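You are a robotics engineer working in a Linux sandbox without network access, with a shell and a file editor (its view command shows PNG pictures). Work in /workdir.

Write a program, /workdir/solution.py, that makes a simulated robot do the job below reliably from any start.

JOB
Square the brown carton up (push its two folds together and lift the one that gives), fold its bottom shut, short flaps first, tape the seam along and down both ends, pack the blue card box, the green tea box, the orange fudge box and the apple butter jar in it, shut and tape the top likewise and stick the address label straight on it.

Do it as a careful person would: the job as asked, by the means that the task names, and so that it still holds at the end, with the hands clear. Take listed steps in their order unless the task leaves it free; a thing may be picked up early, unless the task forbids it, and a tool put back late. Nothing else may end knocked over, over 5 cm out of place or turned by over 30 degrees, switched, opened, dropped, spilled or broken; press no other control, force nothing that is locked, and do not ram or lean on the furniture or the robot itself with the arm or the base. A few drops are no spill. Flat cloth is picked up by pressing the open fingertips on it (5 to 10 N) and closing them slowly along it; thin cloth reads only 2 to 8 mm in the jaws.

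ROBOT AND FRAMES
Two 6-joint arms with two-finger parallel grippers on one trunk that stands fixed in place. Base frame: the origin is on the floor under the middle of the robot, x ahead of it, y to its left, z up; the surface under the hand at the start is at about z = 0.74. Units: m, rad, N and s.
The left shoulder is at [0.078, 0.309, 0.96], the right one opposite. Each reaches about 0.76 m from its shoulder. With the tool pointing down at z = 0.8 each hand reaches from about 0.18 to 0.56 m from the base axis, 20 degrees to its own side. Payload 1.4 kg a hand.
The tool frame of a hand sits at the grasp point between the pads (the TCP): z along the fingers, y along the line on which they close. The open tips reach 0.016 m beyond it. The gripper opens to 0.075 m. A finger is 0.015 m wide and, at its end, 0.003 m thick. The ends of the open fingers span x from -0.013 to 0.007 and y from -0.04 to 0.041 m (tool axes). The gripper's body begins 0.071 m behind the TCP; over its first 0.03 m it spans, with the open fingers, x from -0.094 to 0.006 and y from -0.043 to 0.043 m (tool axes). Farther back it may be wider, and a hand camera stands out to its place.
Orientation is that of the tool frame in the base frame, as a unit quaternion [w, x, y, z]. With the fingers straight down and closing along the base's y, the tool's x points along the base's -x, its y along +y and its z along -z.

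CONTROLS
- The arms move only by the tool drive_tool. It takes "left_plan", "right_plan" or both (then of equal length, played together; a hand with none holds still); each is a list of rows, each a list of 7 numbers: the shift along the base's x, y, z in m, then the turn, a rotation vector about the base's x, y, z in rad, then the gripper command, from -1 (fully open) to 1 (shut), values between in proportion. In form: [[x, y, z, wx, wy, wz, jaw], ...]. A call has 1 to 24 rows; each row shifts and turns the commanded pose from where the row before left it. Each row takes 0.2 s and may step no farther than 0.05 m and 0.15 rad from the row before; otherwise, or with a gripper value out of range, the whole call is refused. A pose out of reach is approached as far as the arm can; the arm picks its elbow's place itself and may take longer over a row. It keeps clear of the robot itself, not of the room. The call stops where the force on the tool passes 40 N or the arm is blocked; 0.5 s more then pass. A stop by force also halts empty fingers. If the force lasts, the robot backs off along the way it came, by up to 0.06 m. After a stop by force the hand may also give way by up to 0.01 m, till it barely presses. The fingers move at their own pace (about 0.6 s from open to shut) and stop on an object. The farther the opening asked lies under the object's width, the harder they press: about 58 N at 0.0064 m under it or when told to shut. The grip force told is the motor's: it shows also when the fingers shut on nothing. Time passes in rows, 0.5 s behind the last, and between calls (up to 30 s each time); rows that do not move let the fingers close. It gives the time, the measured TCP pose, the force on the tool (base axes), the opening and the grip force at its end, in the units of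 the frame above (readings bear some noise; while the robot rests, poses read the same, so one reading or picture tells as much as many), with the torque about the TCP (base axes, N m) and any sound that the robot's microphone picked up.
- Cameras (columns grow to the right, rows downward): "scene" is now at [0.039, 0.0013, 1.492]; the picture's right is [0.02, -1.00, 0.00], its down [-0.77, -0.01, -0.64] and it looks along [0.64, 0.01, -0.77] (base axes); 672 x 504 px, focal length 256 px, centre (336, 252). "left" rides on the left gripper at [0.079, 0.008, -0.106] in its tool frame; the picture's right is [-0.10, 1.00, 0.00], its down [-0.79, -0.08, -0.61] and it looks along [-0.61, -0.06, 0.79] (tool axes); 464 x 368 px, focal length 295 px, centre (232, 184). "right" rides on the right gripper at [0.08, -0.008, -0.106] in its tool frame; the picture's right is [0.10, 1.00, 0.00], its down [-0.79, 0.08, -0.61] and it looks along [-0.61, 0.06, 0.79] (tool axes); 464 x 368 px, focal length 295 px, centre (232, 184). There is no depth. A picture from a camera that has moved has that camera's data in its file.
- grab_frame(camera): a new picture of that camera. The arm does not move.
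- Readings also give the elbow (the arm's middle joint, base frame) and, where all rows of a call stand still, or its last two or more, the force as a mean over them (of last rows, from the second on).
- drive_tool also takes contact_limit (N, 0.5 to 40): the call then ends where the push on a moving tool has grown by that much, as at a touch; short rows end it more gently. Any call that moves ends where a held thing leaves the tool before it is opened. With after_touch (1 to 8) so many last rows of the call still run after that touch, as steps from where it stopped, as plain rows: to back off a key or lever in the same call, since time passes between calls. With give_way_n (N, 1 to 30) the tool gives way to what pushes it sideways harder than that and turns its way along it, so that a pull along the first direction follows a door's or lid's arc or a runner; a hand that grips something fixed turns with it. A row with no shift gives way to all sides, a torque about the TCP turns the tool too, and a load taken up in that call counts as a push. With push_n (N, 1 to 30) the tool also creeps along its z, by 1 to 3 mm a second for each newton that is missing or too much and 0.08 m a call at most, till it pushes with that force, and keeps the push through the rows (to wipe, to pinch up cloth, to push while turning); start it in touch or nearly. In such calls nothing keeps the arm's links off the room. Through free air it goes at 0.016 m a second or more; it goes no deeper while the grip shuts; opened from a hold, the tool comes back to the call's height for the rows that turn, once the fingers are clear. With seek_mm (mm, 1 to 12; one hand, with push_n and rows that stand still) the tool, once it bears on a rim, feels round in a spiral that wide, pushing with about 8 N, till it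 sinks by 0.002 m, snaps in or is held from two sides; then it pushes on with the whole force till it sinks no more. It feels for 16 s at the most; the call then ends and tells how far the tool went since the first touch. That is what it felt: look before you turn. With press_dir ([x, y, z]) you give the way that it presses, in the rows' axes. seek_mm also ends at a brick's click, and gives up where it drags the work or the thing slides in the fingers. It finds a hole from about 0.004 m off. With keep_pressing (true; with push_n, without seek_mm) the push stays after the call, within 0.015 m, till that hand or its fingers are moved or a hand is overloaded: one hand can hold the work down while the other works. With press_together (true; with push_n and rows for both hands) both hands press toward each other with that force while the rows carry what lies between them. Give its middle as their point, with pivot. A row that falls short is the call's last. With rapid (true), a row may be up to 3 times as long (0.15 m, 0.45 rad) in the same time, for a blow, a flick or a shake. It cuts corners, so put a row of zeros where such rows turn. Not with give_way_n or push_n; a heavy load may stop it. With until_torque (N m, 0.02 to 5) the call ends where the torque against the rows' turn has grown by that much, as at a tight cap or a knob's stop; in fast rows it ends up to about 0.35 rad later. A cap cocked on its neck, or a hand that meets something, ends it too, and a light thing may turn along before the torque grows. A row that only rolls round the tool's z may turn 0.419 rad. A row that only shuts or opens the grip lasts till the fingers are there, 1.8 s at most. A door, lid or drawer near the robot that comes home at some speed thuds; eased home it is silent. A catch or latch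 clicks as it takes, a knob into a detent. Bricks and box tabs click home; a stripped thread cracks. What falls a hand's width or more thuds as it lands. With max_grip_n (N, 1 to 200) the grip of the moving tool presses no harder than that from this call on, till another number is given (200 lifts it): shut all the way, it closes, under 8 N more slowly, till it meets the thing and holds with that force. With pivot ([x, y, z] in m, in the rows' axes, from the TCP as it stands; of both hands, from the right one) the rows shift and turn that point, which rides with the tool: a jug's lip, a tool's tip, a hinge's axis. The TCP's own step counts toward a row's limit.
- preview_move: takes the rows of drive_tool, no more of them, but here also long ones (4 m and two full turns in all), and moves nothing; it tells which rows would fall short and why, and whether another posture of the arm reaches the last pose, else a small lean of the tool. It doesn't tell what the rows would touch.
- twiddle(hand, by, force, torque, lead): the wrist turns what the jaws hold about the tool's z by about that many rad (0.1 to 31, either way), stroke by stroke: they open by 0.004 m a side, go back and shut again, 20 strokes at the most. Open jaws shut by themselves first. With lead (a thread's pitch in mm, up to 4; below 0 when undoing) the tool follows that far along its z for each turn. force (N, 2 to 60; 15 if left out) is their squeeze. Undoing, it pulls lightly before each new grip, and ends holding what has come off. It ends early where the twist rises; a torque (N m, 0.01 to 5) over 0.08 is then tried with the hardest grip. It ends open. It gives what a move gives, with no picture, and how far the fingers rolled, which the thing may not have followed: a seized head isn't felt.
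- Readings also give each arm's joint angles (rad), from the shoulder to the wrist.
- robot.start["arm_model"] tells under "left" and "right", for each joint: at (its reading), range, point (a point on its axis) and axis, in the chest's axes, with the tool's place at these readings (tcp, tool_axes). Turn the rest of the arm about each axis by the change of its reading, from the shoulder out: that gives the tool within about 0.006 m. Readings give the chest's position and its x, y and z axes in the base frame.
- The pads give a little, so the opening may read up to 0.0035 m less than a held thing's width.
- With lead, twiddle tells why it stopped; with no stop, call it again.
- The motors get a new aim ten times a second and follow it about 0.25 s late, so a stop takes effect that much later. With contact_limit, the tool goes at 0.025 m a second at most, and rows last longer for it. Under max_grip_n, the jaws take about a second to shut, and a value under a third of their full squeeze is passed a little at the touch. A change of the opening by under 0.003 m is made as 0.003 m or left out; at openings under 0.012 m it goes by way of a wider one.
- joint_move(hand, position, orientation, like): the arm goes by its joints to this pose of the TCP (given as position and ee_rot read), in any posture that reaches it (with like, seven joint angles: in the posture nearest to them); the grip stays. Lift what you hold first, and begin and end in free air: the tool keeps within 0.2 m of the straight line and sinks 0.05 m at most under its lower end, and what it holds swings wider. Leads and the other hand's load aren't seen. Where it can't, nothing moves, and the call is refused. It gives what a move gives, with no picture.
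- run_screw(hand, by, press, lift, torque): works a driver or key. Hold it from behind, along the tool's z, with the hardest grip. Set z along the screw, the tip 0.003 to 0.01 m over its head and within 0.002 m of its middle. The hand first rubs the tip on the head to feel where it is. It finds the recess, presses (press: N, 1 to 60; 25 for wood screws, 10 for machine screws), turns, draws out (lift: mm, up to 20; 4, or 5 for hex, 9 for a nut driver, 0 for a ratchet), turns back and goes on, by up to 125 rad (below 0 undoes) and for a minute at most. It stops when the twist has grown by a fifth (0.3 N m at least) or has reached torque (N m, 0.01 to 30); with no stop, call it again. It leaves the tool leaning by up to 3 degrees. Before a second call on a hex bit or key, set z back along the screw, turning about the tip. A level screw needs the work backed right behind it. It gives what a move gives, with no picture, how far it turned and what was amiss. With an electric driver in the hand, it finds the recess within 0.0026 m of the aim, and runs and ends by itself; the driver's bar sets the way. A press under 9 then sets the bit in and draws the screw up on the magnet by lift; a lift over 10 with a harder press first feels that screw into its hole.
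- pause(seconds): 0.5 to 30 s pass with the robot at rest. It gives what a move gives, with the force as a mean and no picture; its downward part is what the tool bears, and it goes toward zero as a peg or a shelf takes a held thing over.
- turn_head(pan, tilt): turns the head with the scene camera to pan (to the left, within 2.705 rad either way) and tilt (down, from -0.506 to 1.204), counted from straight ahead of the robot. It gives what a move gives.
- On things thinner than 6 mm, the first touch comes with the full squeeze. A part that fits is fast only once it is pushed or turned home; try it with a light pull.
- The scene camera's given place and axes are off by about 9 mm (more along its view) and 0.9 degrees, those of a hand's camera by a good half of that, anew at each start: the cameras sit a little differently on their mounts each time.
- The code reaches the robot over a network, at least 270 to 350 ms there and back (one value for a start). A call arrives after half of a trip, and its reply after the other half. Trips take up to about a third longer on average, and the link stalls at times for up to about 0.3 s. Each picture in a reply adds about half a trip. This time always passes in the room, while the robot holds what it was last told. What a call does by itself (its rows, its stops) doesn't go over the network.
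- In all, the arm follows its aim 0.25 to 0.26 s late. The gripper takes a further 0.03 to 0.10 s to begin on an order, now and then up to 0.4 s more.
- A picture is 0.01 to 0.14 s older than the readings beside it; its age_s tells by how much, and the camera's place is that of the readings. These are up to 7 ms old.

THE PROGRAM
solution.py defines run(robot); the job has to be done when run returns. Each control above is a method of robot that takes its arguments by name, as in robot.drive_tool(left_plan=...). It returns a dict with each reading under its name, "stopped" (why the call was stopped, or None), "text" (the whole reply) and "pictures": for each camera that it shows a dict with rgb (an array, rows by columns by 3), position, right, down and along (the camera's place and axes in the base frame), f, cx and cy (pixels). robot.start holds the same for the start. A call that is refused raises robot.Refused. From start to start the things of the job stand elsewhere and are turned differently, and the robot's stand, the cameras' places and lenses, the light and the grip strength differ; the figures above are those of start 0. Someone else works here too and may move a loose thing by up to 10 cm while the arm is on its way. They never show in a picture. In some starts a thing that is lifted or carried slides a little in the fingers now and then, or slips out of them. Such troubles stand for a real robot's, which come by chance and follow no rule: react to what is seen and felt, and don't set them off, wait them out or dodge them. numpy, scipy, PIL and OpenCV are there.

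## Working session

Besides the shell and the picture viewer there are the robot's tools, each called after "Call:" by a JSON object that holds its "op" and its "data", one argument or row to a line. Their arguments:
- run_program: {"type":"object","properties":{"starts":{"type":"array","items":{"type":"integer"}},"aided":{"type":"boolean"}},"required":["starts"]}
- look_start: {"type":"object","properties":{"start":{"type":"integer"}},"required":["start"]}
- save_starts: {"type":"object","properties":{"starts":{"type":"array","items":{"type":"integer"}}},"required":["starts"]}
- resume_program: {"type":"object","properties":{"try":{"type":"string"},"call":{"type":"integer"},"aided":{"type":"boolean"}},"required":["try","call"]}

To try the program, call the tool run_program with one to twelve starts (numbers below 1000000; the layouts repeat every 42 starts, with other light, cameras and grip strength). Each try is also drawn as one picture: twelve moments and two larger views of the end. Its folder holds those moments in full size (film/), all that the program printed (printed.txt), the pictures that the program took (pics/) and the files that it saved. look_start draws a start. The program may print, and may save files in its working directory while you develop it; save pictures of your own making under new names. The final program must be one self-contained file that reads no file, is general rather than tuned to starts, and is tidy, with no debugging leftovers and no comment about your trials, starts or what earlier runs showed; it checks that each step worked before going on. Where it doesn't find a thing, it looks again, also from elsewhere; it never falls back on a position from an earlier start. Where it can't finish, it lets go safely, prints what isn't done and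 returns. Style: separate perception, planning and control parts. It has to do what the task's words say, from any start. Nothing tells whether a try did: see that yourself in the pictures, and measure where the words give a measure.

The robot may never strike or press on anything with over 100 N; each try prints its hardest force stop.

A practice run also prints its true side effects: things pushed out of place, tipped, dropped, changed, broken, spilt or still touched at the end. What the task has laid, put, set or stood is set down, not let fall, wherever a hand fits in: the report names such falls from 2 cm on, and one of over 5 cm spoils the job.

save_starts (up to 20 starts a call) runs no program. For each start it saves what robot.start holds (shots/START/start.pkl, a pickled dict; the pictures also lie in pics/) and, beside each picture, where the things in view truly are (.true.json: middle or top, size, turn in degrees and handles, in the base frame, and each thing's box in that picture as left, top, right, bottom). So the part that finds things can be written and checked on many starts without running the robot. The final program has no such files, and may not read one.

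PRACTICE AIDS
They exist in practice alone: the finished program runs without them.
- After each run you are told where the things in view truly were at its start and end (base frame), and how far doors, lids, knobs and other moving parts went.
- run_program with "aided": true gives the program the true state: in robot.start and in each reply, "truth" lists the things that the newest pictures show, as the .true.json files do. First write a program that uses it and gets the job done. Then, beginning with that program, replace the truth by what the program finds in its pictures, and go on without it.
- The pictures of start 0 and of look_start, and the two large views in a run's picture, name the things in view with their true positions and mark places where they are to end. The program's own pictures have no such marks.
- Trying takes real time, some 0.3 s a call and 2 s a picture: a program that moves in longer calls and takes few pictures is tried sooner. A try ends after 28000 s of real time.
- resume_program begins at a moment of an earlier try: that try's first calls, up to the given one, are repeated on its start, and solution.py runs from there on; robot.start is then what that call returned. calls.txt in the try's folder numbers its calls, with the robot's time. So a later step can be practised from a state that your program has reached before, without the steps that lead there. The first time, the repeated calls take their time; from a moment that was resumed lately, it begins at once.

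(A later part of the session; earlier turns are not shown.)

View /workdir/v/a.png

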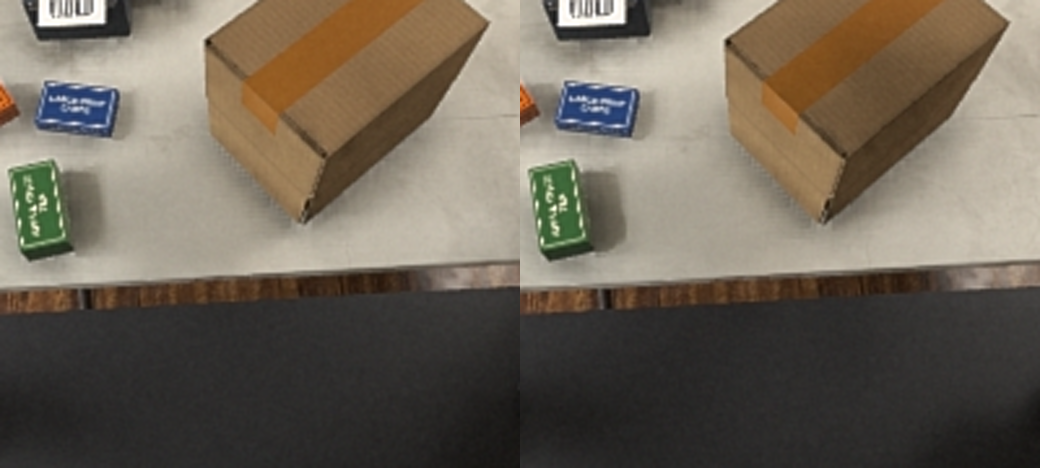

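```bash
cd /workdir
sed -n '/^def run/,$p' runs/046_*/solution.py | cut -c1-220; cut -c1-200 runs/046_*/printed.txt; cat tl.py; ls v | head -40
```

```text
def run(robot):
    b=Bot(robot); b.load[Rr]=GLOAD
    c,W=stand_pose(b); c=c-rep(b); X=V(0,0,0)
    X=gfollow(b,c,W,[(.015,.015,90,-90,4),(.015,.015,90,-90,6)],X)
    b.go(L,b.p(L)+W@V(0,.02,.06),b.R(L),step=.01); b.go(L,*T([.33,.34,1.0],Ry(-20)@DOWN),quiet=1); rep(b)
    X=gfollow(b,c,W,[(.015,.015,90,-90,5),(.105,.015,50,-90,5)],X); rep(b)
    X=gfollow(b,c,W,[(.105,.015,50,-90,0),(.125,.018,45,-45,0),(.133,0,45,0,0),(.133,-.07,45,0,0)],X); rep(b)
    X=gfollow(b,c,W,[(.133,-.07,45,0,0),(.135,-.07,75,0,0)],X); rep(b)
    X=gfollow(b,c,W,[(.135,-.07,75,0,0),(.19,-.07,75,0,0)],X); rep(b)

   BOX [ 423 -135  871] top [-0.  0. -1.] left [-0.44  0.9   0.  ] 9 bbf=90 fbf=90 lbf=96 lw=87 rbf=97
   BOX [ 423 -135  871] top [-0.  0. -1.] left [-0.44  0.9   0.  ] 9 bbf=90 fbf=90 lbf=96 lw=87 rbf=97
   true [-9 15 14] el 91 w [-1.   -0.05  0.09]
300s roller [-4 17 13] want (0.015, 0.015, 90) X [0.9 0.  0. ]
305s l tip [389 -61 986] err [ 1  0 -1] 0.2deg push [-0.5  0.2  0.4] g54.2
   BOX [ 422 -130  871] top [-0.  0. -1.] left [-0.47  0.88  0.  ] 9 bbf=90 fbf=90 lbf=96 lw=88 rbf=97
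   true [-4 14 16] el 90 w [-1.    0.03  0.08]
  SND heard: rip
  SND heard: rip
317s roller [  2 111   5] want (0.105, 0.015, 50) X [ 2.1 -1.1 -0. ]
   BOX [ 422 -130  871] top [-0. -0. -1.] left [-0.47  0.88  0.  ] 7 bbf=90 fbf=90 lbf=96 lw=88 rbf=97
   true [15 97 16] el 47 w [-1.    0.05  0.03]
  SND heard: snap
328s roller [  0 133 -70] want (0.133, -0.07, 45) X [ 0.5 -1.1 -1. ]
   BOX [ 424 -134  871] top [-0.01  0.   -1.  ] left [-0.46  0.89  0.  ] 9 bbf=90 fbf=90 lbf=96 lw=88 rbf=97
   true [ 22 125 -59] el 41 w [-1.    0.03 -0.01]
336s roller [  0 135 -70] want (0.135, -0.07, 75) X [-0.2 -0.6 -0.8]
   BOX [ 440 -168  871] top [-0. -0. -1.] left [-0.46  0.89  0.  ] 7 bbf=90 fbf=90 lbf=96 lw=88 rbf=97
   true [ 13 163 -70] el 71 w [-1.    0.04  0.03]
341s roller [  0 190 -70] want (0.19, -0.07, 75) X [-0.2 -0.3 -0.3]
   BOX [ 440 -168  871] top [-0. -0. -1.] left [-0.46  0.89  0.  ] 7 bbf=90 fbf=90 lbf=96 lw=88 rbf=97
   true [ 18 214 -70] el 71 w [-1.    0.03  0.01]
from lib import *
import sys,glob
exec(open('s3.py').read())
C=pickle.load(open(glob.glob('runs/%s_*/calls.pkl'%sys.argv[1])[0],'rb')); c=V(*map(float,sys.argv[2].split(','))); W=Rz(float(sys.argv[3]))
for cmd,r,j in C[int(sys.argv[4]):int(sys.argv[5])]:
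    R=q2R(r['right_ee_rot']); p=V(*r['right_position'])+R@ROLLER; u=W.T@(R@GR.T)[:,0]
    print(r['time'],np.round(W.T@(p-c)*1000).astype(int),'el %.0f'%np.degrees(np.arctan2(-u[2],-u[1])),np.round(W.T@r['right_force'],1),[v for k,v in r.items() if 'heard' in k or 'sound' in k])
a.png
b.png
```

```bash
cd /workdir; sed -i "s/^exec(open('s3.py').read())/exec(open('s3.py').read())/" tl.py; python3 tl.py 046 .422,-.130,.922 28 12 26; grep -l leaflet runs/*/pics/*right.json runs/*/pics/*left.json 2>/dev/null | head -3; python3 - <<'E'
import cv2,glob
im=cv2.imread('shots/19/pics/000_scene.png') if glob.glob('shots/19/pics/000_scene.png') else None
print(glob.glob('shots/19/*'),glob.glob('shots/19/pics/*')); print(sorted(glob.glob('runs/00[1-4]*/pics/*png'))[:40])
E
```

```text
321.5 [ 17 140  14] el 46 [ 4.8  3.3 -1.9] []
322.9 [ 17 142  -2] el 46 [-0.4 -0.3 -1.9] []
324.1 [ 15 140 -20] el 46 [ 0.9  0.6 -2.7] []
325.3 [ 14 140 -34] el 46 [ 0.2 -0.7 -2.2] []
326.7 [ 14 139 -50] el 46 [ 0.4  0.7 -2. ] []
327.8 [ 14 139 -59] el 46 [-0.5  1.  -3.1] ['snap']
329.6 [ 15 139 -60] el 51 [ 2.5  2.2 -4.7] []
330.9 [ 15 139 -58] el 56 [ 6.2  5.3 -3.8] []
332.2 [ 17 139 -57] el 61 [ 2.1  2.2 -4.1] []
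333.4 [ 15 140 -58] el 67 [ 3.3  3.8 -3.9] []
334.7 [ 14 139 -58] el 72 [-0.8 -0.8 -5.6] []
335.7 [ 15 141 -58] el 75 [ 2.5  3.1 -5.4] []
337.5 [ 12 151 -61] el 74 [-2.2 -1.6 -5.8] []
338.9 [ 13 169 -61] el 75 [-4.1 -5.2 -5.6] []
['shots/19/start.pkl', 'shots/19/pics'] ['shots/19/pics/000_scene.png', 'shots/19/pics/000_left.json', 'shots/19/pics/000_left.png', 'shots/19/pics/000_scene.json', 'shots/19/pics/000_scene.true.json', 'shots/19/pics/000_right.true.json', 'shots/19/pics/000_right.png', 'shots/19/pics/000_left.true.json', 'shots/19/pics/000_right.json']
['runs/004_start1/pics/000_left.png', 'runs/004_start1/pics/000_right.png', 'runs/004_start1/pics/000_scene.png']
```

```bash
cd /workdir; python3 - <<'E'
from vis import *
l=load('050'); p=l[0]['pictures']['scene']
c=V(.405,-.154,.922); W=Rz(36)
o,M,f,cx,cy=cam(p)
for u,v in((243,105),(277,136),(243,76),(283,110),(327,156),(207,42),(303,222)):
    uv=V(250+u/2.6,170+v/2.6); d=V((uv[0]-cx)/f,(uv[1]-cy)/f,1)@M
    oo=W.T@(o-c); dd=W.T@d; print(np.round((oo+dd*(.1135-oo[1])/dd[1])*1000))
E
ls runs/00[5-9]*/pics/*.png runs/01[0-2]*/pics/*.png | grep -v /000_ | head -30 | tr '\n' ' '
```

```text
[ 27. 113. -45.]
[-24. 113. -37.]
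[ 29. 113.   6.]
[-27. 113.  16.]
[-86. 113.  14.]
[ 83. 113.   2.]
[ -83.  113. -159.]
runs/005_start11/pics/003_scene.png runs/005_start11/pics/005_right.png runs/005_start11/pics/008_right.png runs/005_start11/pics/010_right.png runs/005_start11/pics/012_right.png runs/005_start11/pics/015_right.png runs/005_start11/pics/017_right.png runs/005_start11/pics/020_left.png runs/006_start11/pics/003_right.png runs/007_start11/pics/003_right.png runs/007_start11/pics/006_right.png runs/007_start11/pics/008_right.png runs/007_start11/pics/012_right.png runs/007_start11/pics/015_right.png runs/007_start11/pics/018_right.png runs/007_start11/pics/021_right.png runs/007_start11/pics/025_right.png runs/008_start11/pics/002_right.png runs/008_start11/pics/005_right.png runs/008_start11/pics/007_right.png runs/008_start11/pics/010_right.png runs/008_start11/pics/014_right.png runs/008_start11/pics/015_left.png runs/008_start11/pics/021_left.png runs/008_start11/pics/026_right.png runs/008_start11/pics/027_scene.png runs/008_start11/pics/035_left.png runs/008_start11/pics/036_right.png runs/008_start11/pics/037_scene.png runs/009_start11/pics/024_right.png 
```

```bash
cd /workdir; python3 sc.py 046 2 270 150 450 330 2.8 2; cp v/a.png v/b.png; python3 - <<'E'
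import cv2,numpy as np,glob
a=cv2.imread('v/b.png'); f=cv2.imread('runs/050_start19/film.png'); print(f.shape)
b=f[-500:]; b=cv2.resize(b,(a.shape[1],int(b.shape[0]*a.shape[1]/b.shape[1])))
cv2.imwrite('v/a.png',np.vstack([a,b]))
E
```

```text
(1000, 1280, 3)
```

View /workdir/v/a.png

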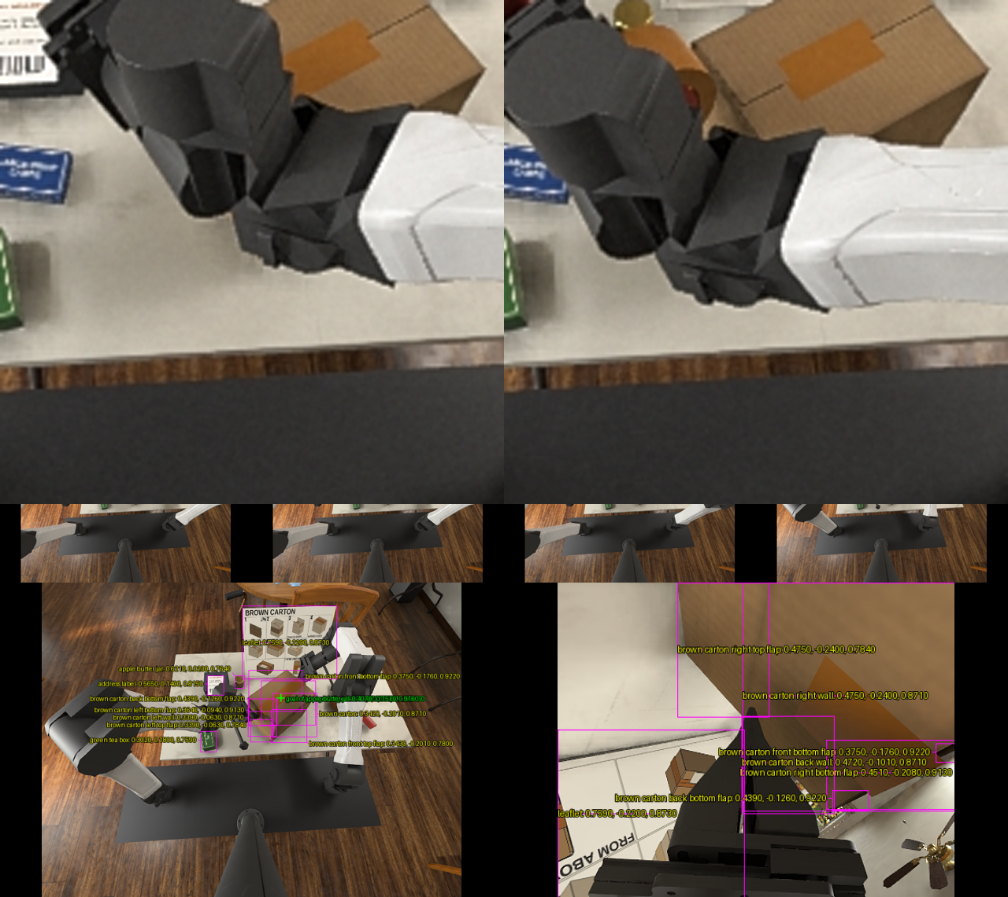

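```bash
cd /workdir
cat > s4.py <<'E'
def padR(W,sg,al,lean,flip):
    """open hand whose outer finger's pad edge meets the end wall on side sg; returns R and the contact point in the tool frame"""
    R=W@Ry(-lean)@Rx(-sg*al)@Rz(flip)@DOWN
    return R,V(0,np.sign((R.T@W[:,1])[1])*sg*.0375,.014)
def tumble_path(c,W,d=.022,back=-.09):
    g=V(-.1668+d,0,.184-d); out=[]
    for phi in range(0,91,5):
        e=np.interp(phi,[0,45],[.0834,back]); out.append(V(c[0],c[1],.74)+W@(V(e,0,0)+Ry(phi)@g))
    return np.array(out)
def pad_search(c,W,h):
    sg=1 if h==L else -1; P=tumble_path(c,W)+W@V(0,sg*.1135,0); res=[]
    for al in(25,30,35,40,50):
        for lean in range(-30,61,10):
            for flip in(0,180):
                R,at=padR(W,sg,al,lean,flip); q,m=aik(h,P-R@at,np.broadcast_to(R,(len(P),3,3))); res.append((round(float(m.min()),2),al,lean,flip))
    return sorted(res)[::-1]
E
python3 - <<'E'
from lib import *
exec(open('s4.py').read())
for c in((.405,-.15),(.45,-.15),(.36,-.15),(.42,-.05),(.42,-.22)):
  for yaw in(0,20,38):
    print(c,yaw,[[r for r in pad_search(V(*c,0),Rz(yaw),h) if r[1]==35 and abs(r[2])<=30][0] for h in(L,Rr)])
E
sed -n '200,210p' runs/050_*/calls.txt
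```

```text
(0.405, -0.15) 0 [(1.04, 35, 30, 0), (0.69, 35, 30, 0)]
(0.405, -0.15) 20 [(0.91, 35, 30, 0), (0.34, 35, 30, 0)]
(0.405, -0.15) 38 [(0.54, 35, -30, 180), (-0.03, 35, 30, 0)]
(0.45, -0.15) 0 [(0.85, 35, 30, 0), (0.75, 35, 30, 0)]
(0.45, -0.15) 20 [(1.0, 35, 30, 0), (0.34, 35, 30, 0)]
(0.45, -0.15) 38 [(0.6, 35, 30, 0), (-0.15, 35, 30, 180)]
(0.36, -0.15) 0 [(1.02, 35, 20, 0), (0.59, 35, 30, 0)]
(0.36, -0.15) 20 [(0.82, 35, 30, 0), (0.3, 35, 30, 0)]
(0.36, -0.15) 38 [(0.61, 35, -30, 180), (0.01, 35, 30, 0)]
(0.42, -0.05) 0 [(0.94, 35, 20, 0), (0.79, 35, 20, 0)]
(0.42, -0.05) 20 [(0.94, 35, 10, 0), (0.67, 35, 30, 0)]
(0.42, -0.05) 38 [(0.65, 35, 30, 0), (0.25, 35, 30, 0)]
(0.42, -0.22) 0 [(0.72, 35, 30, 0), (0.49, 35, 30, 0)]
(0.42, -0.22) 20 [(0.88, 35, 30, 0), (0.11, 35, 30, 0)]
(0.42, -0.22) 38 [(0.64, 35, -30, 180), (-0.14, 35, 30, 180)]
200 374.9 s drive_tool
201 375.9 s drive_tool
202 377.4 s drive_tool
203 378.8 s drive_tool
204 379.2 s grab_frame
205 385.0 s drive_tool
206 387.8 s drive_tool
207 388.1 s grab_frame
208 391.1 s drive_tool
209 392.7 s drive_tool
210 395.5 s drive_tool
```

```bash
cd /workdir; python3 - <<'E'
from lib import *
exec(open('s4.py').read())
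for c in((.405,-.15),(.47,-.15),(.42,-.05),(.42,-.22)):
  for yaw in(30,40):
    print(c,yaw,[[r for r in pad_search(V(*c,0),Rz(yaw),Rr) if r[1]==35 and r[2]==l][0] for l in(30,40,50,60)],[r for r in pad_search(V(*c,0),Rz(yaw),L) if r[1]==35 and r[2]==10][0])
E
```

```text
(0.405, -0.15) 30 [(0.14, 35, 30, 0), (0.25, 35, 40, 0), (0.34, 35, 50, 0), (0.39, 35, 60, 0)] (0.61, 35, 10, 0)
(0.405, -0.15) 40 [(-0.07, 35, 30, 0), (0.01, 35, 40, 0), (0.06, 35, 50, 0), (0.05, 35, 60, 0)] (0.44, 35, 10, 180)
(0.47, -0.15) 30 [(-0.09, 35, 30, 0), (0.23, 35, 40, 0), (0.38, 35, 50, 0), (0.39, 35, 60, 0)] (0.72, 35, 10, 0)
(0.47, -0.15) 40 [(-0.11, 35, 30, 180), (-0.06, 35, 40, 180), (0.01, 35, 50, 0), (0.06, 35, 60, 0)] (0.51, 35, 10, 0)
(0.42, -0.05) 30 [(0.45, 35, 30, 0), (0.66, 35, 40, 0), (0.59, 35, 50, 0), (0.49, 35, 60, 0)] (0.78, 35, 10, 0)
(0.42, -0.05) 40 [(0.11, 35, 30, 0), (0.38, 35, 40, 0), (0.53, 35, 50, 0), (0.4, 35, 60, 0)] (0.55, 35, 10, 0)
(0.42, -0.22) 30 [(-0.07, 35, 30, 180), (-0.0, 35, 40, 180), (0.06, 35, 50, 180), (0.09, 35, 60, 180)] (0.57, 35, 10, 0)
(0.42, -0.22) 40 [(-0.17, 35, 30, 180), (-0.12, 35, 40, 180), (-0.11, 35, 50, 180), (-0.13, 35, 60, 180)] (0.48, 35, 10, 180)
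```

```bash
cd /workdir; cat >> s4.py <<'E'
def tumble(b,to,yaw,F=5,d=.022):
    c,W0=stand_pose(b); y0=np.degrees(np.arctan2(W0[1,0],W0[0,0])); g=V(-.1668+d,0,.184-d); foot=V(c[0],c[1],.74)
    LEAN={L:10,Rr:48}
    def hands(p,y,out=0,F=0):
        o={}; W=Rz(y)
        for h,sg in((L,1),(Rr,-1)):
            R,at=padR(W,sg,35,LEAN[h],0); o[h]=b.ff(h,(p+W@V(0,sg*(.1135+out),0)-R@at,R,-1),W@V(0,-sg*F,0)+[0,0,.13*F],at=at)
        return o
    p0=foot+W0@(V(.0834,0,0)+g)
    for h in ARM: b.jgo(h,hands(p0+[0,0,.05],y0,.03)[h])
    b.go2(*hands(p0,y0,.015).values(),step=.02); b.go2(*hands(p0,y0,0).values(),step=.008); b.go2(*hands(p0,y0,0,F).values(),step=.006); box_pose(b)
    def seg(phis):
        P=[]
        for phi in phis:
            k=np.clip(phi/45,0,1); y=y0+(yaw-y0)*k; e=(foot+W0@V(.0834,0,0))*(1-k)+k*(V(*to,.74)+Rz(yaw)@V(-.09,0,0))
            P.append(hands(e+Rz(y)@Ry(phi)@g+[0,0,np.interp(phi,[0,15,40,50,85,90],[0,.01,.01,-.003,-.003,0])],y,0,F))
        b.rows({h:[p[h] for p in P] for h in ARM}); b.show(L); b.show(Rr); box_pose(b)
        return e+Rz(y)@Ry(phi)@g
    seg(np.arange(2,25,2)); seg(np.arange(26,47,2)); seg(np.arange(48,69,2.5)); p=seg(np.arange(70,91,2.5))
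    b.go2(*hands(p,yaw,.015).values(),step=.01); b.go2(*hands(p+[0,0,.05],yaw,.03).values()); box_pose(b)
E
cat s2.py s3.py s4.py > e.py; cat >> e.py <<'E'
def run(robot):
    b=Bot(robot); tumble(b,(.45,-.13),15)
E
./mk.sh e.py 050 205; python3 dry.py 050 2>&1 | cut -c1-30,50-
```

```text
dry ok 11 calls 18 s205 385.0 s drive_tool
```

Call:
{"op": "resume_program", "data": {
  "try": "050_start19",
  "call": 205,
  "aided": true
}}

```text
start 19: the program ran to its end; ended at 417 s after 18 calls; force stops 0; side effects: none; picture: runs/051_start19/film.png
truly, at the start (base frame, m): blue card box middle [0.434, 0.144, 0.75], turned -100.0 degrees; brown carton inside top [0.404, -0.172, 0.823], turned -87.0 degrees; green tea box middle [0.302, 0.18, 0.759], turned 10.0 degrees; orange fudge box middle [0.436, 0.259, 0.755], turned 123.0 degrees; apple butter jar middle [0.615, 0.021, 0.764], turned 136.0 degrees; address label middle [0.565, 0.14, 0.815], turned -90.0 degrees; brown carton left bottom flap middle [0.36, -0.144, 0.748], turned to 0.0 degrees (shut 90.0, open 0.0); brown carton front bottom flap middle [0.358, -0.174, 0.742], turned to 0.0 degrees (shut 90.0, open 0.0); brown carton left wall middle [0.447, -0.14, 0.748], turned to 2.0 degrees (shut 90.0, open 0.0); brown carton back bottom flap middle [0.364, -0.334, 0.751], turned to 0.0 degrees (shut 90.0, open 0.0); brown carton back wall middle [0.456, -0.33, 0.751], turned to 178.0 degrees (shut 90.0, open 0.0); brown carton left top flap middle [0.535, -0.136, 0.748], turned to 0.0 degrees (shut 90.0, open 0.0); brown carton front top flap middle [0.54, -0.166, 0.742], turned to 0.0 degrees (shut 90.0, open 0.0); brown carton back top flap middle [0.547, -0.326, 0.751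], turned to 0.0 degrees (shut 90.0, open 0.0); red tape gun middle [0.434, -0.536, 0.769], turned 10.0 degrees; leaflet middle [0.759, -0.22, 0.873], turned -90.0 degrees
truly, at the end (base frame, m): brown carton middle [0.494, -0.116, 0.905], turned -75.0 degrees; blue card box middle [0.434, 0.144, 0.75], turned -100.0 degrees; brown carton inside top [0.537, -0.104, 0.824], turned -75.0 degrees; green tea box middle [0.302, 0.18, 0.759], turned 10.0 degrees; orange fudge box middle [0.436, 0.259, 0.755], turned 123.0 degrees; apple butter jar middle [0.621, 0.023, 0.764], turned 136.0 degrees; address label middle [0.565, 0.14, 0.815], turned -90.0 degrees; brown carton right wall middle [0.523, -0.223, 0.823], turned to 90.1 degrees (shut 90.0, open 0.0); brown carton left wall middle [0.464, -0.008, 0.824], turned to 90.1 degrees (shut 90.0, open 0.0); brown carton right top flap middle [0.439, -0.246, 0.824], turned to 0.0 degrees (shut 90.0, open 0.0); brown carton left bottom flap middle [0.516, -0.035, 0.823], turned to 96.1 degrees (shut 90.0, open 0.0); brown carton front bottom flap middle [0.542, -0.102, 0.865], turned to 90.6 degrees (shut 90.0, open 0.0); brown carton front top flap middle [0.406, -0.14, 0.904], turned to 1.3 degrees (shut 90.0, open 0.0); brown carton left top flap middle [0.38, -0.032, 0.823], turned to 1.2 degrees (shut 90.0, open 0.0); brown carton back bottom flap middle [0.542, -0.102, 0.782], turned to 90.6 degrees (shut 90.0, open 0.0); brown carton back wall middle [0.494, -0.115, 0.742], turned to 89.9 degrees (shut 90.0, open 0.0)
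truly, parts that move: brown carton left bottom flap turns from 90 (shut) to 0 (open) degrees: 0 at the start, 0 to 96.9 on the way, 96.1 at the end; brown carton front bottom flap turns from 90 (shut) to 0 (open) degrees: 0 at the start, 0 to 90.7 on the way, 90.6 at the end; brown carton left wall turns from 90 (shut) to 0 (open) degrees: 2 at the start, 2 to 90.1 on the way, 90.1 at the end; brown carton back bottom flap turns from 90 (shut) to 0 (open) degrees: 0 at the start, 0 to 90.7 on the way, 90.6 at the end; brown carton back wall turns from 90 (shut) to 0 (open) degrees: 178 at the start, 89.9 to 178 on the way, 89.9 at the end; brown carton left top flap turns from 90 (shut) to 0 (open) degrees: 0 at the start, 0 to 1.2 on the way, 1.2 at the end; brown carton front top flap turns from 90 (shut) to 0 (open) degrees: 0 at the start, 0 to 2.5 on the way, 1.3 at the end; brown carton back top flap turns from 90 (shut) to 0 (open) degrees: 0 at the start, -0.7 to 3 on the way, 1.2 at the end
   BOX [ 404 -148  871] top [ 0. -0. -1.] left [-0.61  0.79 -0.  ] 9 bbf=90 fbf=90 lbf=96 lw=90
395s l tip [ 292 -108  927] err [-1  4  6] 0.9deg push [ 1.3 -2.3 -3.2] g74.8
395s r tip [ 404 -271  913] err [ 2  0 -2] 3.1deg push [-0.3  0.1  1. ] g75.0
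396s l tip [ 301 -120  926] err [-2  4  4] 0.8deg push [ 0.7 -1.5 -2.4] g74.8
396s r tip [ 396 -261  913] err [ 2 -1 -2] 3.0deg push [-0.3  0.4  0.7] g75.0
399s l tip [ 306 -123  932] err [-16  25 -22] 7.5deg push [ 3.9 -5.6 -2.2] g75.0
399s r tip [ 392 -258  915] err [ 17 -15  -7] 5.6deg push [-3.2  4.2  0.8] g75.0
   BOX [ 403 -146  872] top [-0.   -0.01 -1.  ] left [-0.6  0.8 -0. ] 10 bbf=90 fbf=90 lbf=96 lw=90
403s l tip [317 -84 982]  push [ 1.9 -4.7 -0.4] g75.0
403s r tip [ 374 -234  973]  push [-1.1  5.3 -0.4] g75.0
   BOX [ 386 -136  896] top [-0.5  -0.24 -0.84] left [-0.44  0.9   0.01] 10 bbf=90 fbf=90 lbf=96 lw=90
406s l tip [354 -70 988]  push [ 1.4 -6.3 -1.7] g75.0
406s r tip [ 384 -227  977]  push [ 0.3  6.  -0.8] g75.0
   BOX [ 403 -133  896] top [-0.65 -0.16 -0.74] left [-0.27  0.96  0.03] 10 bbf=90 fbf=90 lbf=96 lw=90
410s l tip [430 -51 959]  push [ 1.1 -5.1 -0.8] g75.0
410s r tip [ 461 -205  951]  push [-0.7  5.2 -0.2] g75.0
   BOX [ 449 -121  864] top [-0.91 -0.24 -0.33] left [-0.27  0.96  0.05] 10 bbf=90 btf=3 fbf=90 lbf=96 lw=90
413s l tip [495 -34 914]  push [ 1.4 -5.5 -1.1] g75.0
413s r tip [ 525 -188  910]  push [ 0.4  6.4 -1.4] g75.0
   BOX [ 493 -112  827] top [-0.97 -0.26  0.  ] left [-0.26  0.96  0.03] 10 bbf=90 fbf=90 lbf=96 lw=90
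416s l tip [490 -16 905] err [-2  3  0] 0.4deg push [ 0.2 -0.3 -0.8] g74.8
416s r tip [ 529 -205  904] err [-1  3  6] 2.3deg push [ 1.4  1.  -0.9] g75.0
417s l tip [486   1 954] err [-1  5 -1] 0.3deg push [ 0.2 -0.5 -1. ] g74.8
417s r tip [ 533 -222  944] err [-1  2 -4] 3.2deg push [-0.1 -0.1  1.3] g75.0
   BOX [ 494 -115  824] top [-0.96 -0.27  0.  ] left [-0.27  0.96  0.  ] 9 bbf=90 fbf=90 lbf=96 lw=90
```

```bash
cd /workdir
tail -1 runs/051_*/calls.txt; python3 - <<'E'
import json
for t in json.load(open('shots/19/pics/000_scene.true.json')):
    if 'label' in t['name'] or 'goal' in str(t): print(t)
E
cat s2.py s3.py s4.py > e.py; cat >> e.py <<'E'
def lab(b):
    for t in b.r['truth']:
        if 'address' in t['name']: print('  ',{k:v for k,v in t.items() if k not in('box','foot_top_z','name')})
def run(robot):
    b=Bot(robot); b.jgo(Rr,T([.40,-.35,1.0],Ry(-20)@DOWN,1))
    R=Ry(-78)@Rz(-90)@DOWN; e=V(.508,.14,.815)
    b.go(L,*T([.42,.12,1.0],Ry(-30)@DOWN,.3),quiet=1)
    b.jgo(L,T(e+[-.03,0,.07],R,.3)); b.fine(L,T(e+[-.02,0,0],R,.3)); b.pic(L)
    b.fine(L,T(e+[.016,0,0],R,.3)); b.pic(L); b.grip(L,1,max_grip_n=20); b.show(L); b.pic(L); b.pic('scene'); lab(b)
    for d in([-.01,0,.003],[-.03,0,.005],[-.05,0,.01],[0,0,.06]):
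        b.go(L,b.cmd[L][0]+d,step=.005); b.pic(L); lab(b)
    b.pic('scene')
E
./mk.sh e.py 051 223; python3 dry.py 051 2>&1 | cut -c1-30,50-
```

```text
223 417.1 s grab_frame
call 9 b.go(L,b.cmd[L][0]+d,st lab(b) {'left platform': (array([0.418, 0.14 , 0.836]), np.float64(0.007))}
call 10 b.go(L,b.cmd[L][0]+d,s; lab(b) {'left platform': (array([0.418, 0.14 , 0.856]), np.float64(0.011))}
dry ok 10 calls 19 sTraceback (most recent call last):
  File "<stdin>", line 3, in <module>
TypeError: string indices must be integers, not 'str'
223 417.1 s grab_frame
```

```bash
cd /workdir; sed -i 's/\[-.03,0,.005\],\[-.05,0,.01\],\[0,0,.06\]/[-.02,0,.01],[-.02,0,.03],[0,0,.08]/' e.py; ./mk.sh e.py 051 223; python3 - <<'E'
import json
d=json.load(open('shots/19/pics/000_scene.true.json')); print(d.keys())
for t in d['things'] if 'things' in d else []:
    if 'label' in t['name'] or 'goal' in str(t): print(t)
E
```

```text
dict_keys(['time_s', 'things'])
{'name': 'address label', 'centre': [0.565, 0.14, 0.815], 'size': [0.076, 0.114, 0.0], 'yaw': -90.0, 'tilt': 0, 'foot_top_z': [0.814, 0.816], 'box': [265, 149, 291, 180]}223 417.1 s grab_frame
```

Call:
{"op": "resume_program", "data": {
  "try": "051_start19",
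  "call": 223,
  "aided": true
}}

```text
start 19: the program ran to its end; ended at 455 s after 23 calls; force stops 0; side effects: parcel label is still touched; picture: runs/052_start19/film.png
truly, at the start (base frame, m): blue card box middle [0.434, 0.144, 0.75], turned -100.0 degrees; brown carton inside top [0.404, -0.172, 0.823], turned -87.0 degrees; green tea box middle [0.302, 0.18, 0.759], turned 10.0 degrees; orange fudge box middle [0.436, 0.259, 0.755], turned 123.0 degrees; apple butter jar middle [0.615, 0.021, 0.764], turned 136.0 degrees; address label middle [0.565, 0.14, 0.815], turned -90.0 degrees; brown carton left bottom flap middle [0.36, -0.144, 0.748], turned to 0.0 degrees (shut 90.0, open 0.0); brown carton front bottom flap middle [0.358, -0.174, 0.742], turned to 0.0 degrees (shut 90.0, open 0.0); brown carton left wall middle [0.447, -0.14, 0.748], turned to 2.0 degrees (shut 90.0, open 0.0); brown carton back bottom flap middle [0.364, -0.334, 0.751], turned to 0.0 degrees (shut 90.0, open 0.0); brown carton back wall middle [0.456, -0.33, 0.751], turned to 178.0 degrees (shut 90.0, open 0.0); brown carton left top flap middle [0.535, -0.136, 0.748], turned to 0.0 degrees (shut 90.0, open 0.0); brown carton front top flap middle [0.54, -0.166, 0.742], turned to 0.0 degrees (shut 90.0, open 0.0); brown carton back top flap middle [0.547, -0.326, 0.751], turned to 0.0 degrees (shut 90.0, open 0.0); red tape gun middle [0.434, -0.536, 0.769], turned 10.0 degrees; leaflet middle [0.759, -0.22, 0.873], turned -90.0 degrees
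truly, at the end (base frame, m): brown carton middle [0.494, -0.116, 0.905], turned -75.0 degrees; blue card box middle [0.434, 0.144, 0.75], turned -100.0 degrees; green tea box middle [0.302, 0.18, 0.759], turned 10.0 degrees; orange fudge box middle [0.436, 0.259, 0.755], turned 123.0 degrees; apple butter jar middle [0.621, 0.023, 0.764], turned 136.0 degrees; address label middle [0.508, 0.139, 0.911], turned -91.0 degrees; brown carton left wall middle [0.464, -0.008, 0.824], turned to 90.1 degrees (shut 90.0, open 0.0); label feeder middle [0.591, 0.14, 0.777], turned -90.0 degrees; brown carton right top flap middle [0.439, -0.246, 0.824], turned to 0.0 degrees (shut 90.0, open 0.0); brown carton left top flap middle [0.38, -0.032, 0.823], turned to 1.2 degrees (shut 90.0, open 0.0); brown carton front top flap middle [0.406, -0.14, 0.904], turned to 1.3 degrees (shut 90.0, open 0.0); brown carton right wall middle [0.523, -0.223, 0.823], turned to 90.1 degrees (shut 90.0, open 0.0); red tape gun middle [0.435, -0.52, 0.769], turned 25.0 degrees; brown carton back bottom flap middle [0.542, -0.102, 0.782], turned to 90.6 degrees (shut 90.0, open 0.0); brown carton right bottom flap middle [0.554, -0.173, 0.824], turned to 95.8 degrees (shut 90.0, open 0.0); brown carton back wall middle [0.494, -0.115, 0.742], turned to 89.9 degrees (shut 90.0, open 0.0)
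truly, parts that move: brown carton left bottom flap turns from 90 (shut) to 0 (open) degrees: 0 at the start, 0 to 96.9 on the way, 96.1 at the end; brown carton front bottom flap turns from 90 (shut) to 0 (open) degrees: 0 at the start, 0 to 90.6 on the way, 90.6 at the end; brown carton left wall turns from 90 (shut) to 0 (open) degrees: 2 at the start, 2 to 90.1 on the way, 90.1 at the end; brown carton back bottom flap turns from 90 (shut) to 0 (open) degrees: 0 at the start, 0 to 90.7 on the way, 90.6 at the end; brown carton back wall turns from 90 (shut) to 0 (open) degrees: 178 at the start, 89.9 to 178 on the way, 89.9 at the end; brown carton left top flap turns from 90 (shut) to 0 (open) degrees: 0 at the start, 0 to 1.2 on the way, 1.2 at the end; brown carton front top flap turns from 90 (shut) to 0 (open) degrees: 0 at the start, 0 to 1.4 on the way, 1.3 at the end; brown carton back top flap turns from 90 (shut) to 0 (open) degrees: 0 at the start, 0 to 3 on the way, 1.2 at the end
433s l tip [489 141 814] err [1 1 0] 0.7deg push [-0.8  0.2  1. ] g26.5
439s l tip [524 140 816] err [0 0 1] 0.4deg push [ 0.7  0.5 -0.2] g26.5
442s l tip [525 140 823]  push [ 1.5  0.1 -1.9] g0.4
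   {'centre': [0.565, 0.14, 0.819], 'size': [0.076, 0.114, 0.0], 'yaw': -90.0, 'tilt': 0}
444s l tip [519 140 824] err [3 5 9] 1.3deg push [-2.1 -0.1 -0.8] g0.4
   {'centre': [0.559, 0.14, 0.819], 'size': [0.076, 0.114, 0.0], 'yaw': -90.0, 'tilt': 2}
447s l tip [496 139 828] err [1 5 4] 0.5deg push [-2.1  0.1  0.1] g0.4
   {'centre': [0.537, 0.139, 0.822], 'size': [0.076, 0.114, 0.0], 'yaw': -91.0, 'tilt': 6}
450s l tip [475 139 856] err [0 4 2] 0.7deg push [-1.4  0.1  0.3] g0.4
   {'centre': [0.512, 0.138, 0.836], 'size': [0.076, 0.114, 0.0], 'yaw': -91.0, 'tilt': 24}
454s l tip [474 140 935] err [-1  5  2] 0.8deg push [-0.6  0.1  1.1] g0.4
   {'centre': [0.508, 0.139, 0.911], 'size': [0.076, 0.114, 0.0], 'yaw': -91.0, 'tilt': 29}
```

```bash
cd /workdir; python3 hm.py 052 3 0.8 1 2 3 6 7 8
```

```text
(no output)
```

View /workdir/v/a.png

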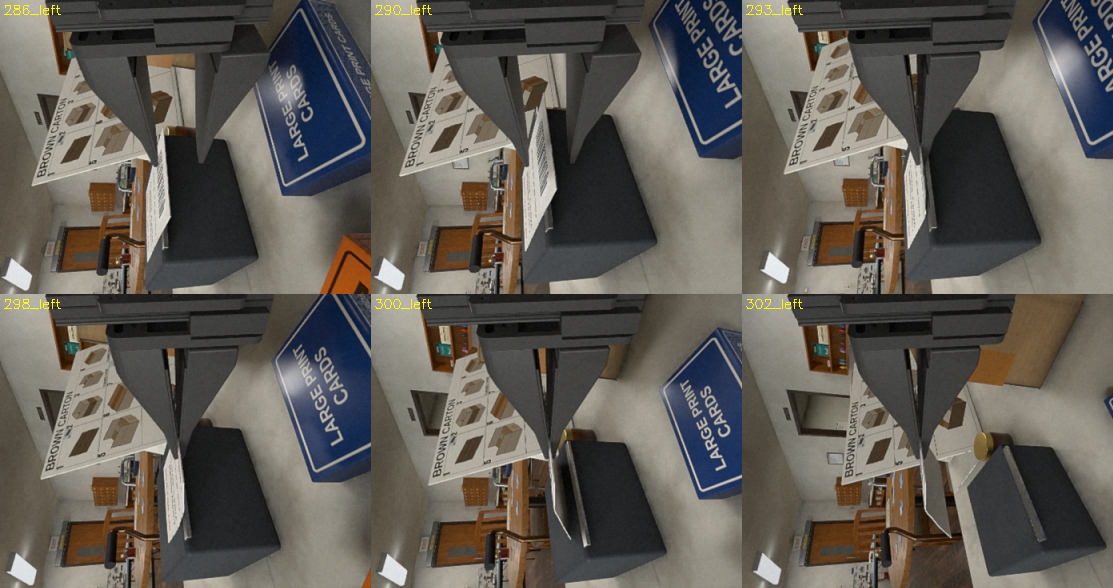

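```bash
cd /workdir; tail -1 runs/052_*/calls.txt; sed -i '/^def run/,$d' e.py; cat >> e.py <<'E'
def run(robot):
    b=Bot(robot); W=Rz(15); c=V(.494,-.115,.907)
    R=W@Rz(-90)@Ry(-80)@Rz(-90)@DOWN; P=lambda y,z,j=1:T(c+W@V(0,y,z),R,j)
    b.go(L,b.cmd[L][0]+[0,0,.06],quiet=1); b.jgo(L,P(.06,.075)); b.fine(L,P(.06,.06)); b.pic(L); lab(b)
    for y,z in((.06,.045),(.063,.03),(.066,.018),(.068,.006)):
        b.fine(L,P(y,z),n=2); b.pic(L); lab(b)
    b.go(L,b.cmd[L][0]+[0,0,.004],jaw=.75); b.go(L); b.pic(L); lab(b)
    for i in range(2): b.go(L,b.cmd[L][0]+W@V(0,.015,0),step=.004); b.pic(L); lab(b)
    b.go(L,b.cmd[L][0]+W@V(0,.02,.04),step=.01); b.pic(L); lab(b); box_pose(b); lab(b)
E
./mk.sh e.py 052 246; python3 dry.py 052 2>&1 | cut -c1-30,50-
```

```text
246 455.2 s grab_frame
dry ok 12 calls 10 s246 455.2 s grab_frame
```

Call:
{"op": "resume_program", "data": {
  "try": "052_start19",
  "call": 246,
  "aided": true
}}

```text
start 19: the program ran to its end; ended at 495 s after 33 calls; force stops 0; side effects: none; picture: runs/053_start19/film.png
truly, at the start (base frame, m): blue card box middle [0.434, 0.144, 0.75], turned -100.0 degrees; brown carton inside top [0.404, -0.172, 0.823], turned -87.0 degrees; green tea box middle [0.302, 0.18, 0.759], turned 10.0 degrees; orange fudge box middle [0.436, 0.259, 0.755], turned 123.0 degrees; apple butter jar middle [0.615, 0.021, 0.764], turned 136.0 degrees; address label middle [0.565, 0.14, 0.815], turned -90.0 degrees; brown carton left bottom flap middle [0.36, -0.144, 0.748], turned to 0.0 degrees (shut 90.0, open 0.0); brown carton front bottom flap middle [0.358, -0.174, 0.742], turned to 0.0 degrees (shut 90.0, open 0.0); brown carton left wall middle [0.447, -0.14, 0.748], turned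 to 2.0 degrees (shut 90.0, open 0.0); brown carton back bottom flap middle [0.364, -0.334, 0.751], turned to 0.0 degrees (shut 90.0, open 0.0); brown carton back wall middle [0.456, -0.33, 0.751], turned to 178.0 degrees (shut 90.0, open 0.0); brown carton left top flap middle [0.535, -0.136, 0.748], turned to 0.0 degrees (shut 90.0, open 0.0); brown carton front top flap middle [0.54, -0.166, 0.742], turned to 0.0 degrees (shut 90.0, open 0.0); brown carton back top flap middle [0.547, -0.326, 0.751], turned to 0.0 degrees (shut 90.0, open 0.0); red tape gun middle [0.434, -0.536, 0.769], turned 10.0 degrees; leaflet middle [0.759, -0.22, 0.873], turned -90.0 degrees
truly, at the end (base frame, m): brown carton middle [0.493, -0.098, 0.905], turned -73.0 degrees; blue card box middle [0.434, 0.144, 0.75], turned -100.0 degrees; brown carton inside top [0.536, -0.085, 0.824], turned -73.0 degrees; green tea box middle [0.302, 0.18, 0.759], turned 10.0 degrees; orange fudge box middle [0.436, 0.259, 0.755], turned 123.0 degrees; apple butter jar middle [0.621, 0.023, 0.764], turned 136.0 degrees; address label middle [0.481, -0.062, 0.907], turned -164.0 degrees; brown carton left wall middle [0.461, 0.01, 0.824], turned to 90.1 degrees (shut 90.0, open 0.0); brown carton left bottom flap middle [0.514, -0.017, 0.823], turned to 95.2 degrees (shut 90.0, open 0.0); brown carton front bottom flap middle [0.541, -0.083, 0.865], turned to 90.5 degrees (shut 90.0, open 0.0); brown carton left top flap middle [0.378, -0.016, 0.823], turned to 1.2 degrees (shut 90.0, open 0.0); brown carton front top flap middle [0.406, -0.124, 0.904], turned to 1.3 degrees (shut 90.0, open 0.0); brown carton back bottom flap middle [0.541, -0.083, 0.782], turned to 90.6 degrees (shut 90.0,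 open 0.0); brown carton right top flap middle [0.441, -0.229, 0.824], turned to 0.0 degrees (shut 90.0, open 0.0); brown carton right bottom flap middle [0.554, -0.154, 0.824], turned to 95.8 degrees (shut 90.0, open 0.0); brown carton back wall middle [0.493, -0.097, 0.742], turned to 89.9 degrees (shut 90.0, open 0.0)
truly, parts that move: brown carton left bottom flap turns from 90 (shut) to 0 (open) degrees: 0 at the start, 0 to 96.1 on the way, 95.2 at the end; brown carton front bottom flap turns from 90 (shut) to 0 (open) degrees: 0 at the start, 0 to 90.6 on the way, 90.5 at the end; brown carton left wall turns from 90 (shut) to 0 (open) degrees: 2 at the start, 2 to 90.1 on the way, 90.1 at the end; brown carton back bottom flap turns from 90 (shut) to 0 (open) degrees: 0 at the start, 0 to 90.6 on the way, 90.6 at the end; brown carton back wall turns from 90 (shut) to 0 (open) degrees: 178 at the start, 89.9 to 178 on the way, 89.9 at the end; brown carton left top flap turns from 90 (shut) to 0 (open) degrees: 0 at the start, 0 to 1.2 on the way, 1.2 at the end; brown carton front top flap turns from 90 (shut) to 0 (open) degrees: 0 at the start, 0 to 1.3 on the way, 1.3 at the end; brown carton back top flap turns from 90 (shut) to 0 (open) degrees: 0 at the start, 0 to 1.2 on the way, 1.1 at the end
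465s l tip [479 -56 968] err [1 1 1] 0.8deg push [ 5.3 -7.8 -1. ] g0.4
   {'centre': [0.485, -0.083, 0.941], 'size': [0.076, 0.114, 0.0], 'yaw': -166.0, 'tilt': 27}
470s l tip [477 -56 951] err [-1  1 -1] 0.9deg push [ 5.  -7.5 -0.8] g0.4
   {'centre': [0.484, -0.084, 0.928], 'size': [0.076, 0.114, 0.0], 'yaw': -166.0, 'tilt': 24}
475s l tip [477 -53 938] err [0 1 1] 0.7deg push [ 4.7 -6.8 -0.9] g0.4
   {'centre': [0.485, -0.083, 0.921], 'size': [0.076, 0.114, 0.0], 'yaw': -166.0, 'tilt': 16}
479s l tip [476 -50 925] err [-1  1  0] 0.7deg push [ 5.  -7.3 -1.1] g0.4
   {'centre': [0.484, -0.081, 0.915], 'size': [0.076, 0.114, 0.0], 'yaw': -166.0, 'tilt': 8}
484s l tip [477 -50 920] err [0 0 6] 1.6deg push [ 4.3 -6.  -1.3] g0.4
   {'centre': [0.485, -0.081, 0.912], 'size': [0.076, 0.114, 0.0], 'yaw': -166.0, 'tilt': 1}
486s l tip [478 -50 925] err [ 1  3 16] 2.6deg push [ 3.7 -5.4 -1.9] g8.8
487s l tip [478 -50 925] err [ 1  3 16] 2.6deg push [ 3.7 -5.4 -1.9] g8.8
   {'centre': [0.485, -0.081, 0.912], 'size': [0.076, 0.114, 0.0], 'yaw': -166.0, 'tilt': 5}
490s l tip [475 -37 924] err [ 2  1 15] 2.7deg push [ 1.7 -3.1 -1.2] g8.8
   {'centre': [0.483, -0.069, 0.914], 'size': [0.076, 0.114, 0.0], 'yaw': -165.0, 'tilt': 2}
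492s l tip [470 -23 922] err [ 1  1 13] 2.6deg push [ 2.3 -3.2 -1.2] g8.8
   {'centre': [0.482, -0.064, 0.911], 'size': [0.076, 0.114, 0.0], 'yaw': -164.0, 'tilt': 1}
494s l tip [463  -1 950] err [-1  4  2] 0.7deg push [ 2.9 -4.4 -0.4] g9.0
   {'centre': [0.481, -0.062, 0.907], 'size': [0.076, 0.114, 0.0], 'yaw': -164.0, 'tilt': 0}
   BOX [493 -97 824] top [-0.96 -0.29  0.  ] left [-0.29  0.96  0.  ] 9 bbf=90 fbf=90 lbf=95 lw=90
   {'centre': [0.481, -0.062, 0.907], 'size': [0.076, 0.114, 0.0], 'yaw': -164.0, 'tilt': 0}
```

```bash
cd /workdir; python3 hm.py 053 3 0.8 1 4 5 7 8 9
```

```text
(no output)
```

View /workdir/v/a.png

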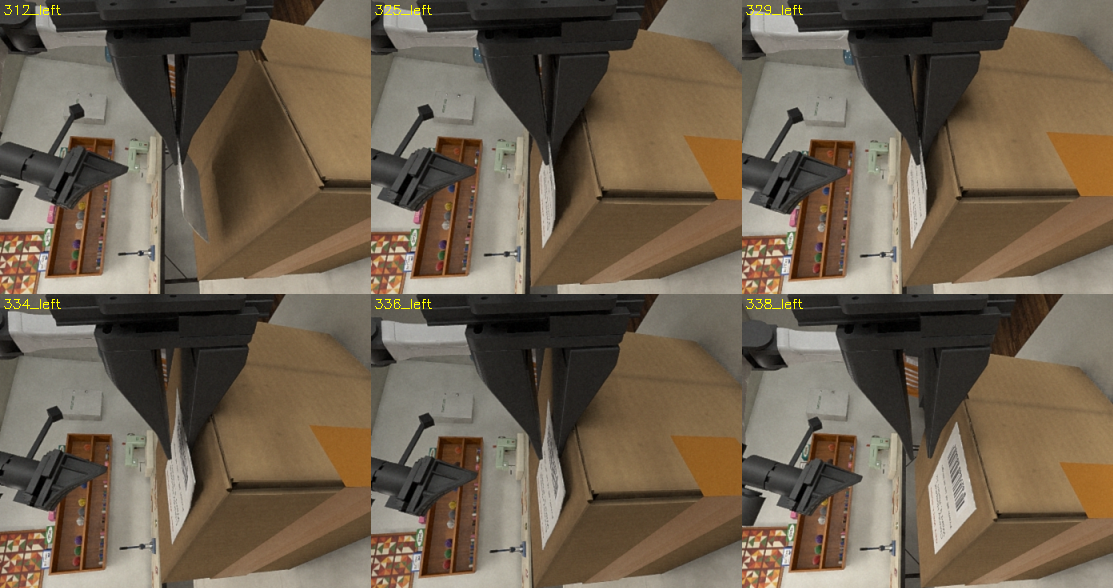

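```bash
cd /workdir
python3 - <<'E'
import cv2,numpy as np,pickle
from vis import *
ims=[]
for i in range(0,42):
    s=pickle.load(open(f'shots/{i}/start.pkl','rb')); p=s['pictures']['scene']; u,v=proj(p,V(.45,-.1,.74)).astype(int)
    im=cv2.getRectSubPix(np.ascontiguousarray(p['rgb'][...,::-1]),(330,200),(float(u),float(v)-10)); im=cv2.resize(im,None,fx=.62,fy=.62,interpolation=cv2.INTER_AREA)
    cv2.putText(im,str(i),(2,12),0,.45,(0,255,255),1); ims.append(im)
cv2.imwrite('v/a.png',np.vstack([np.hstack(ims[i:i+6]) for i in range(0,42,6)]))
E
```

```text
(no output)
```

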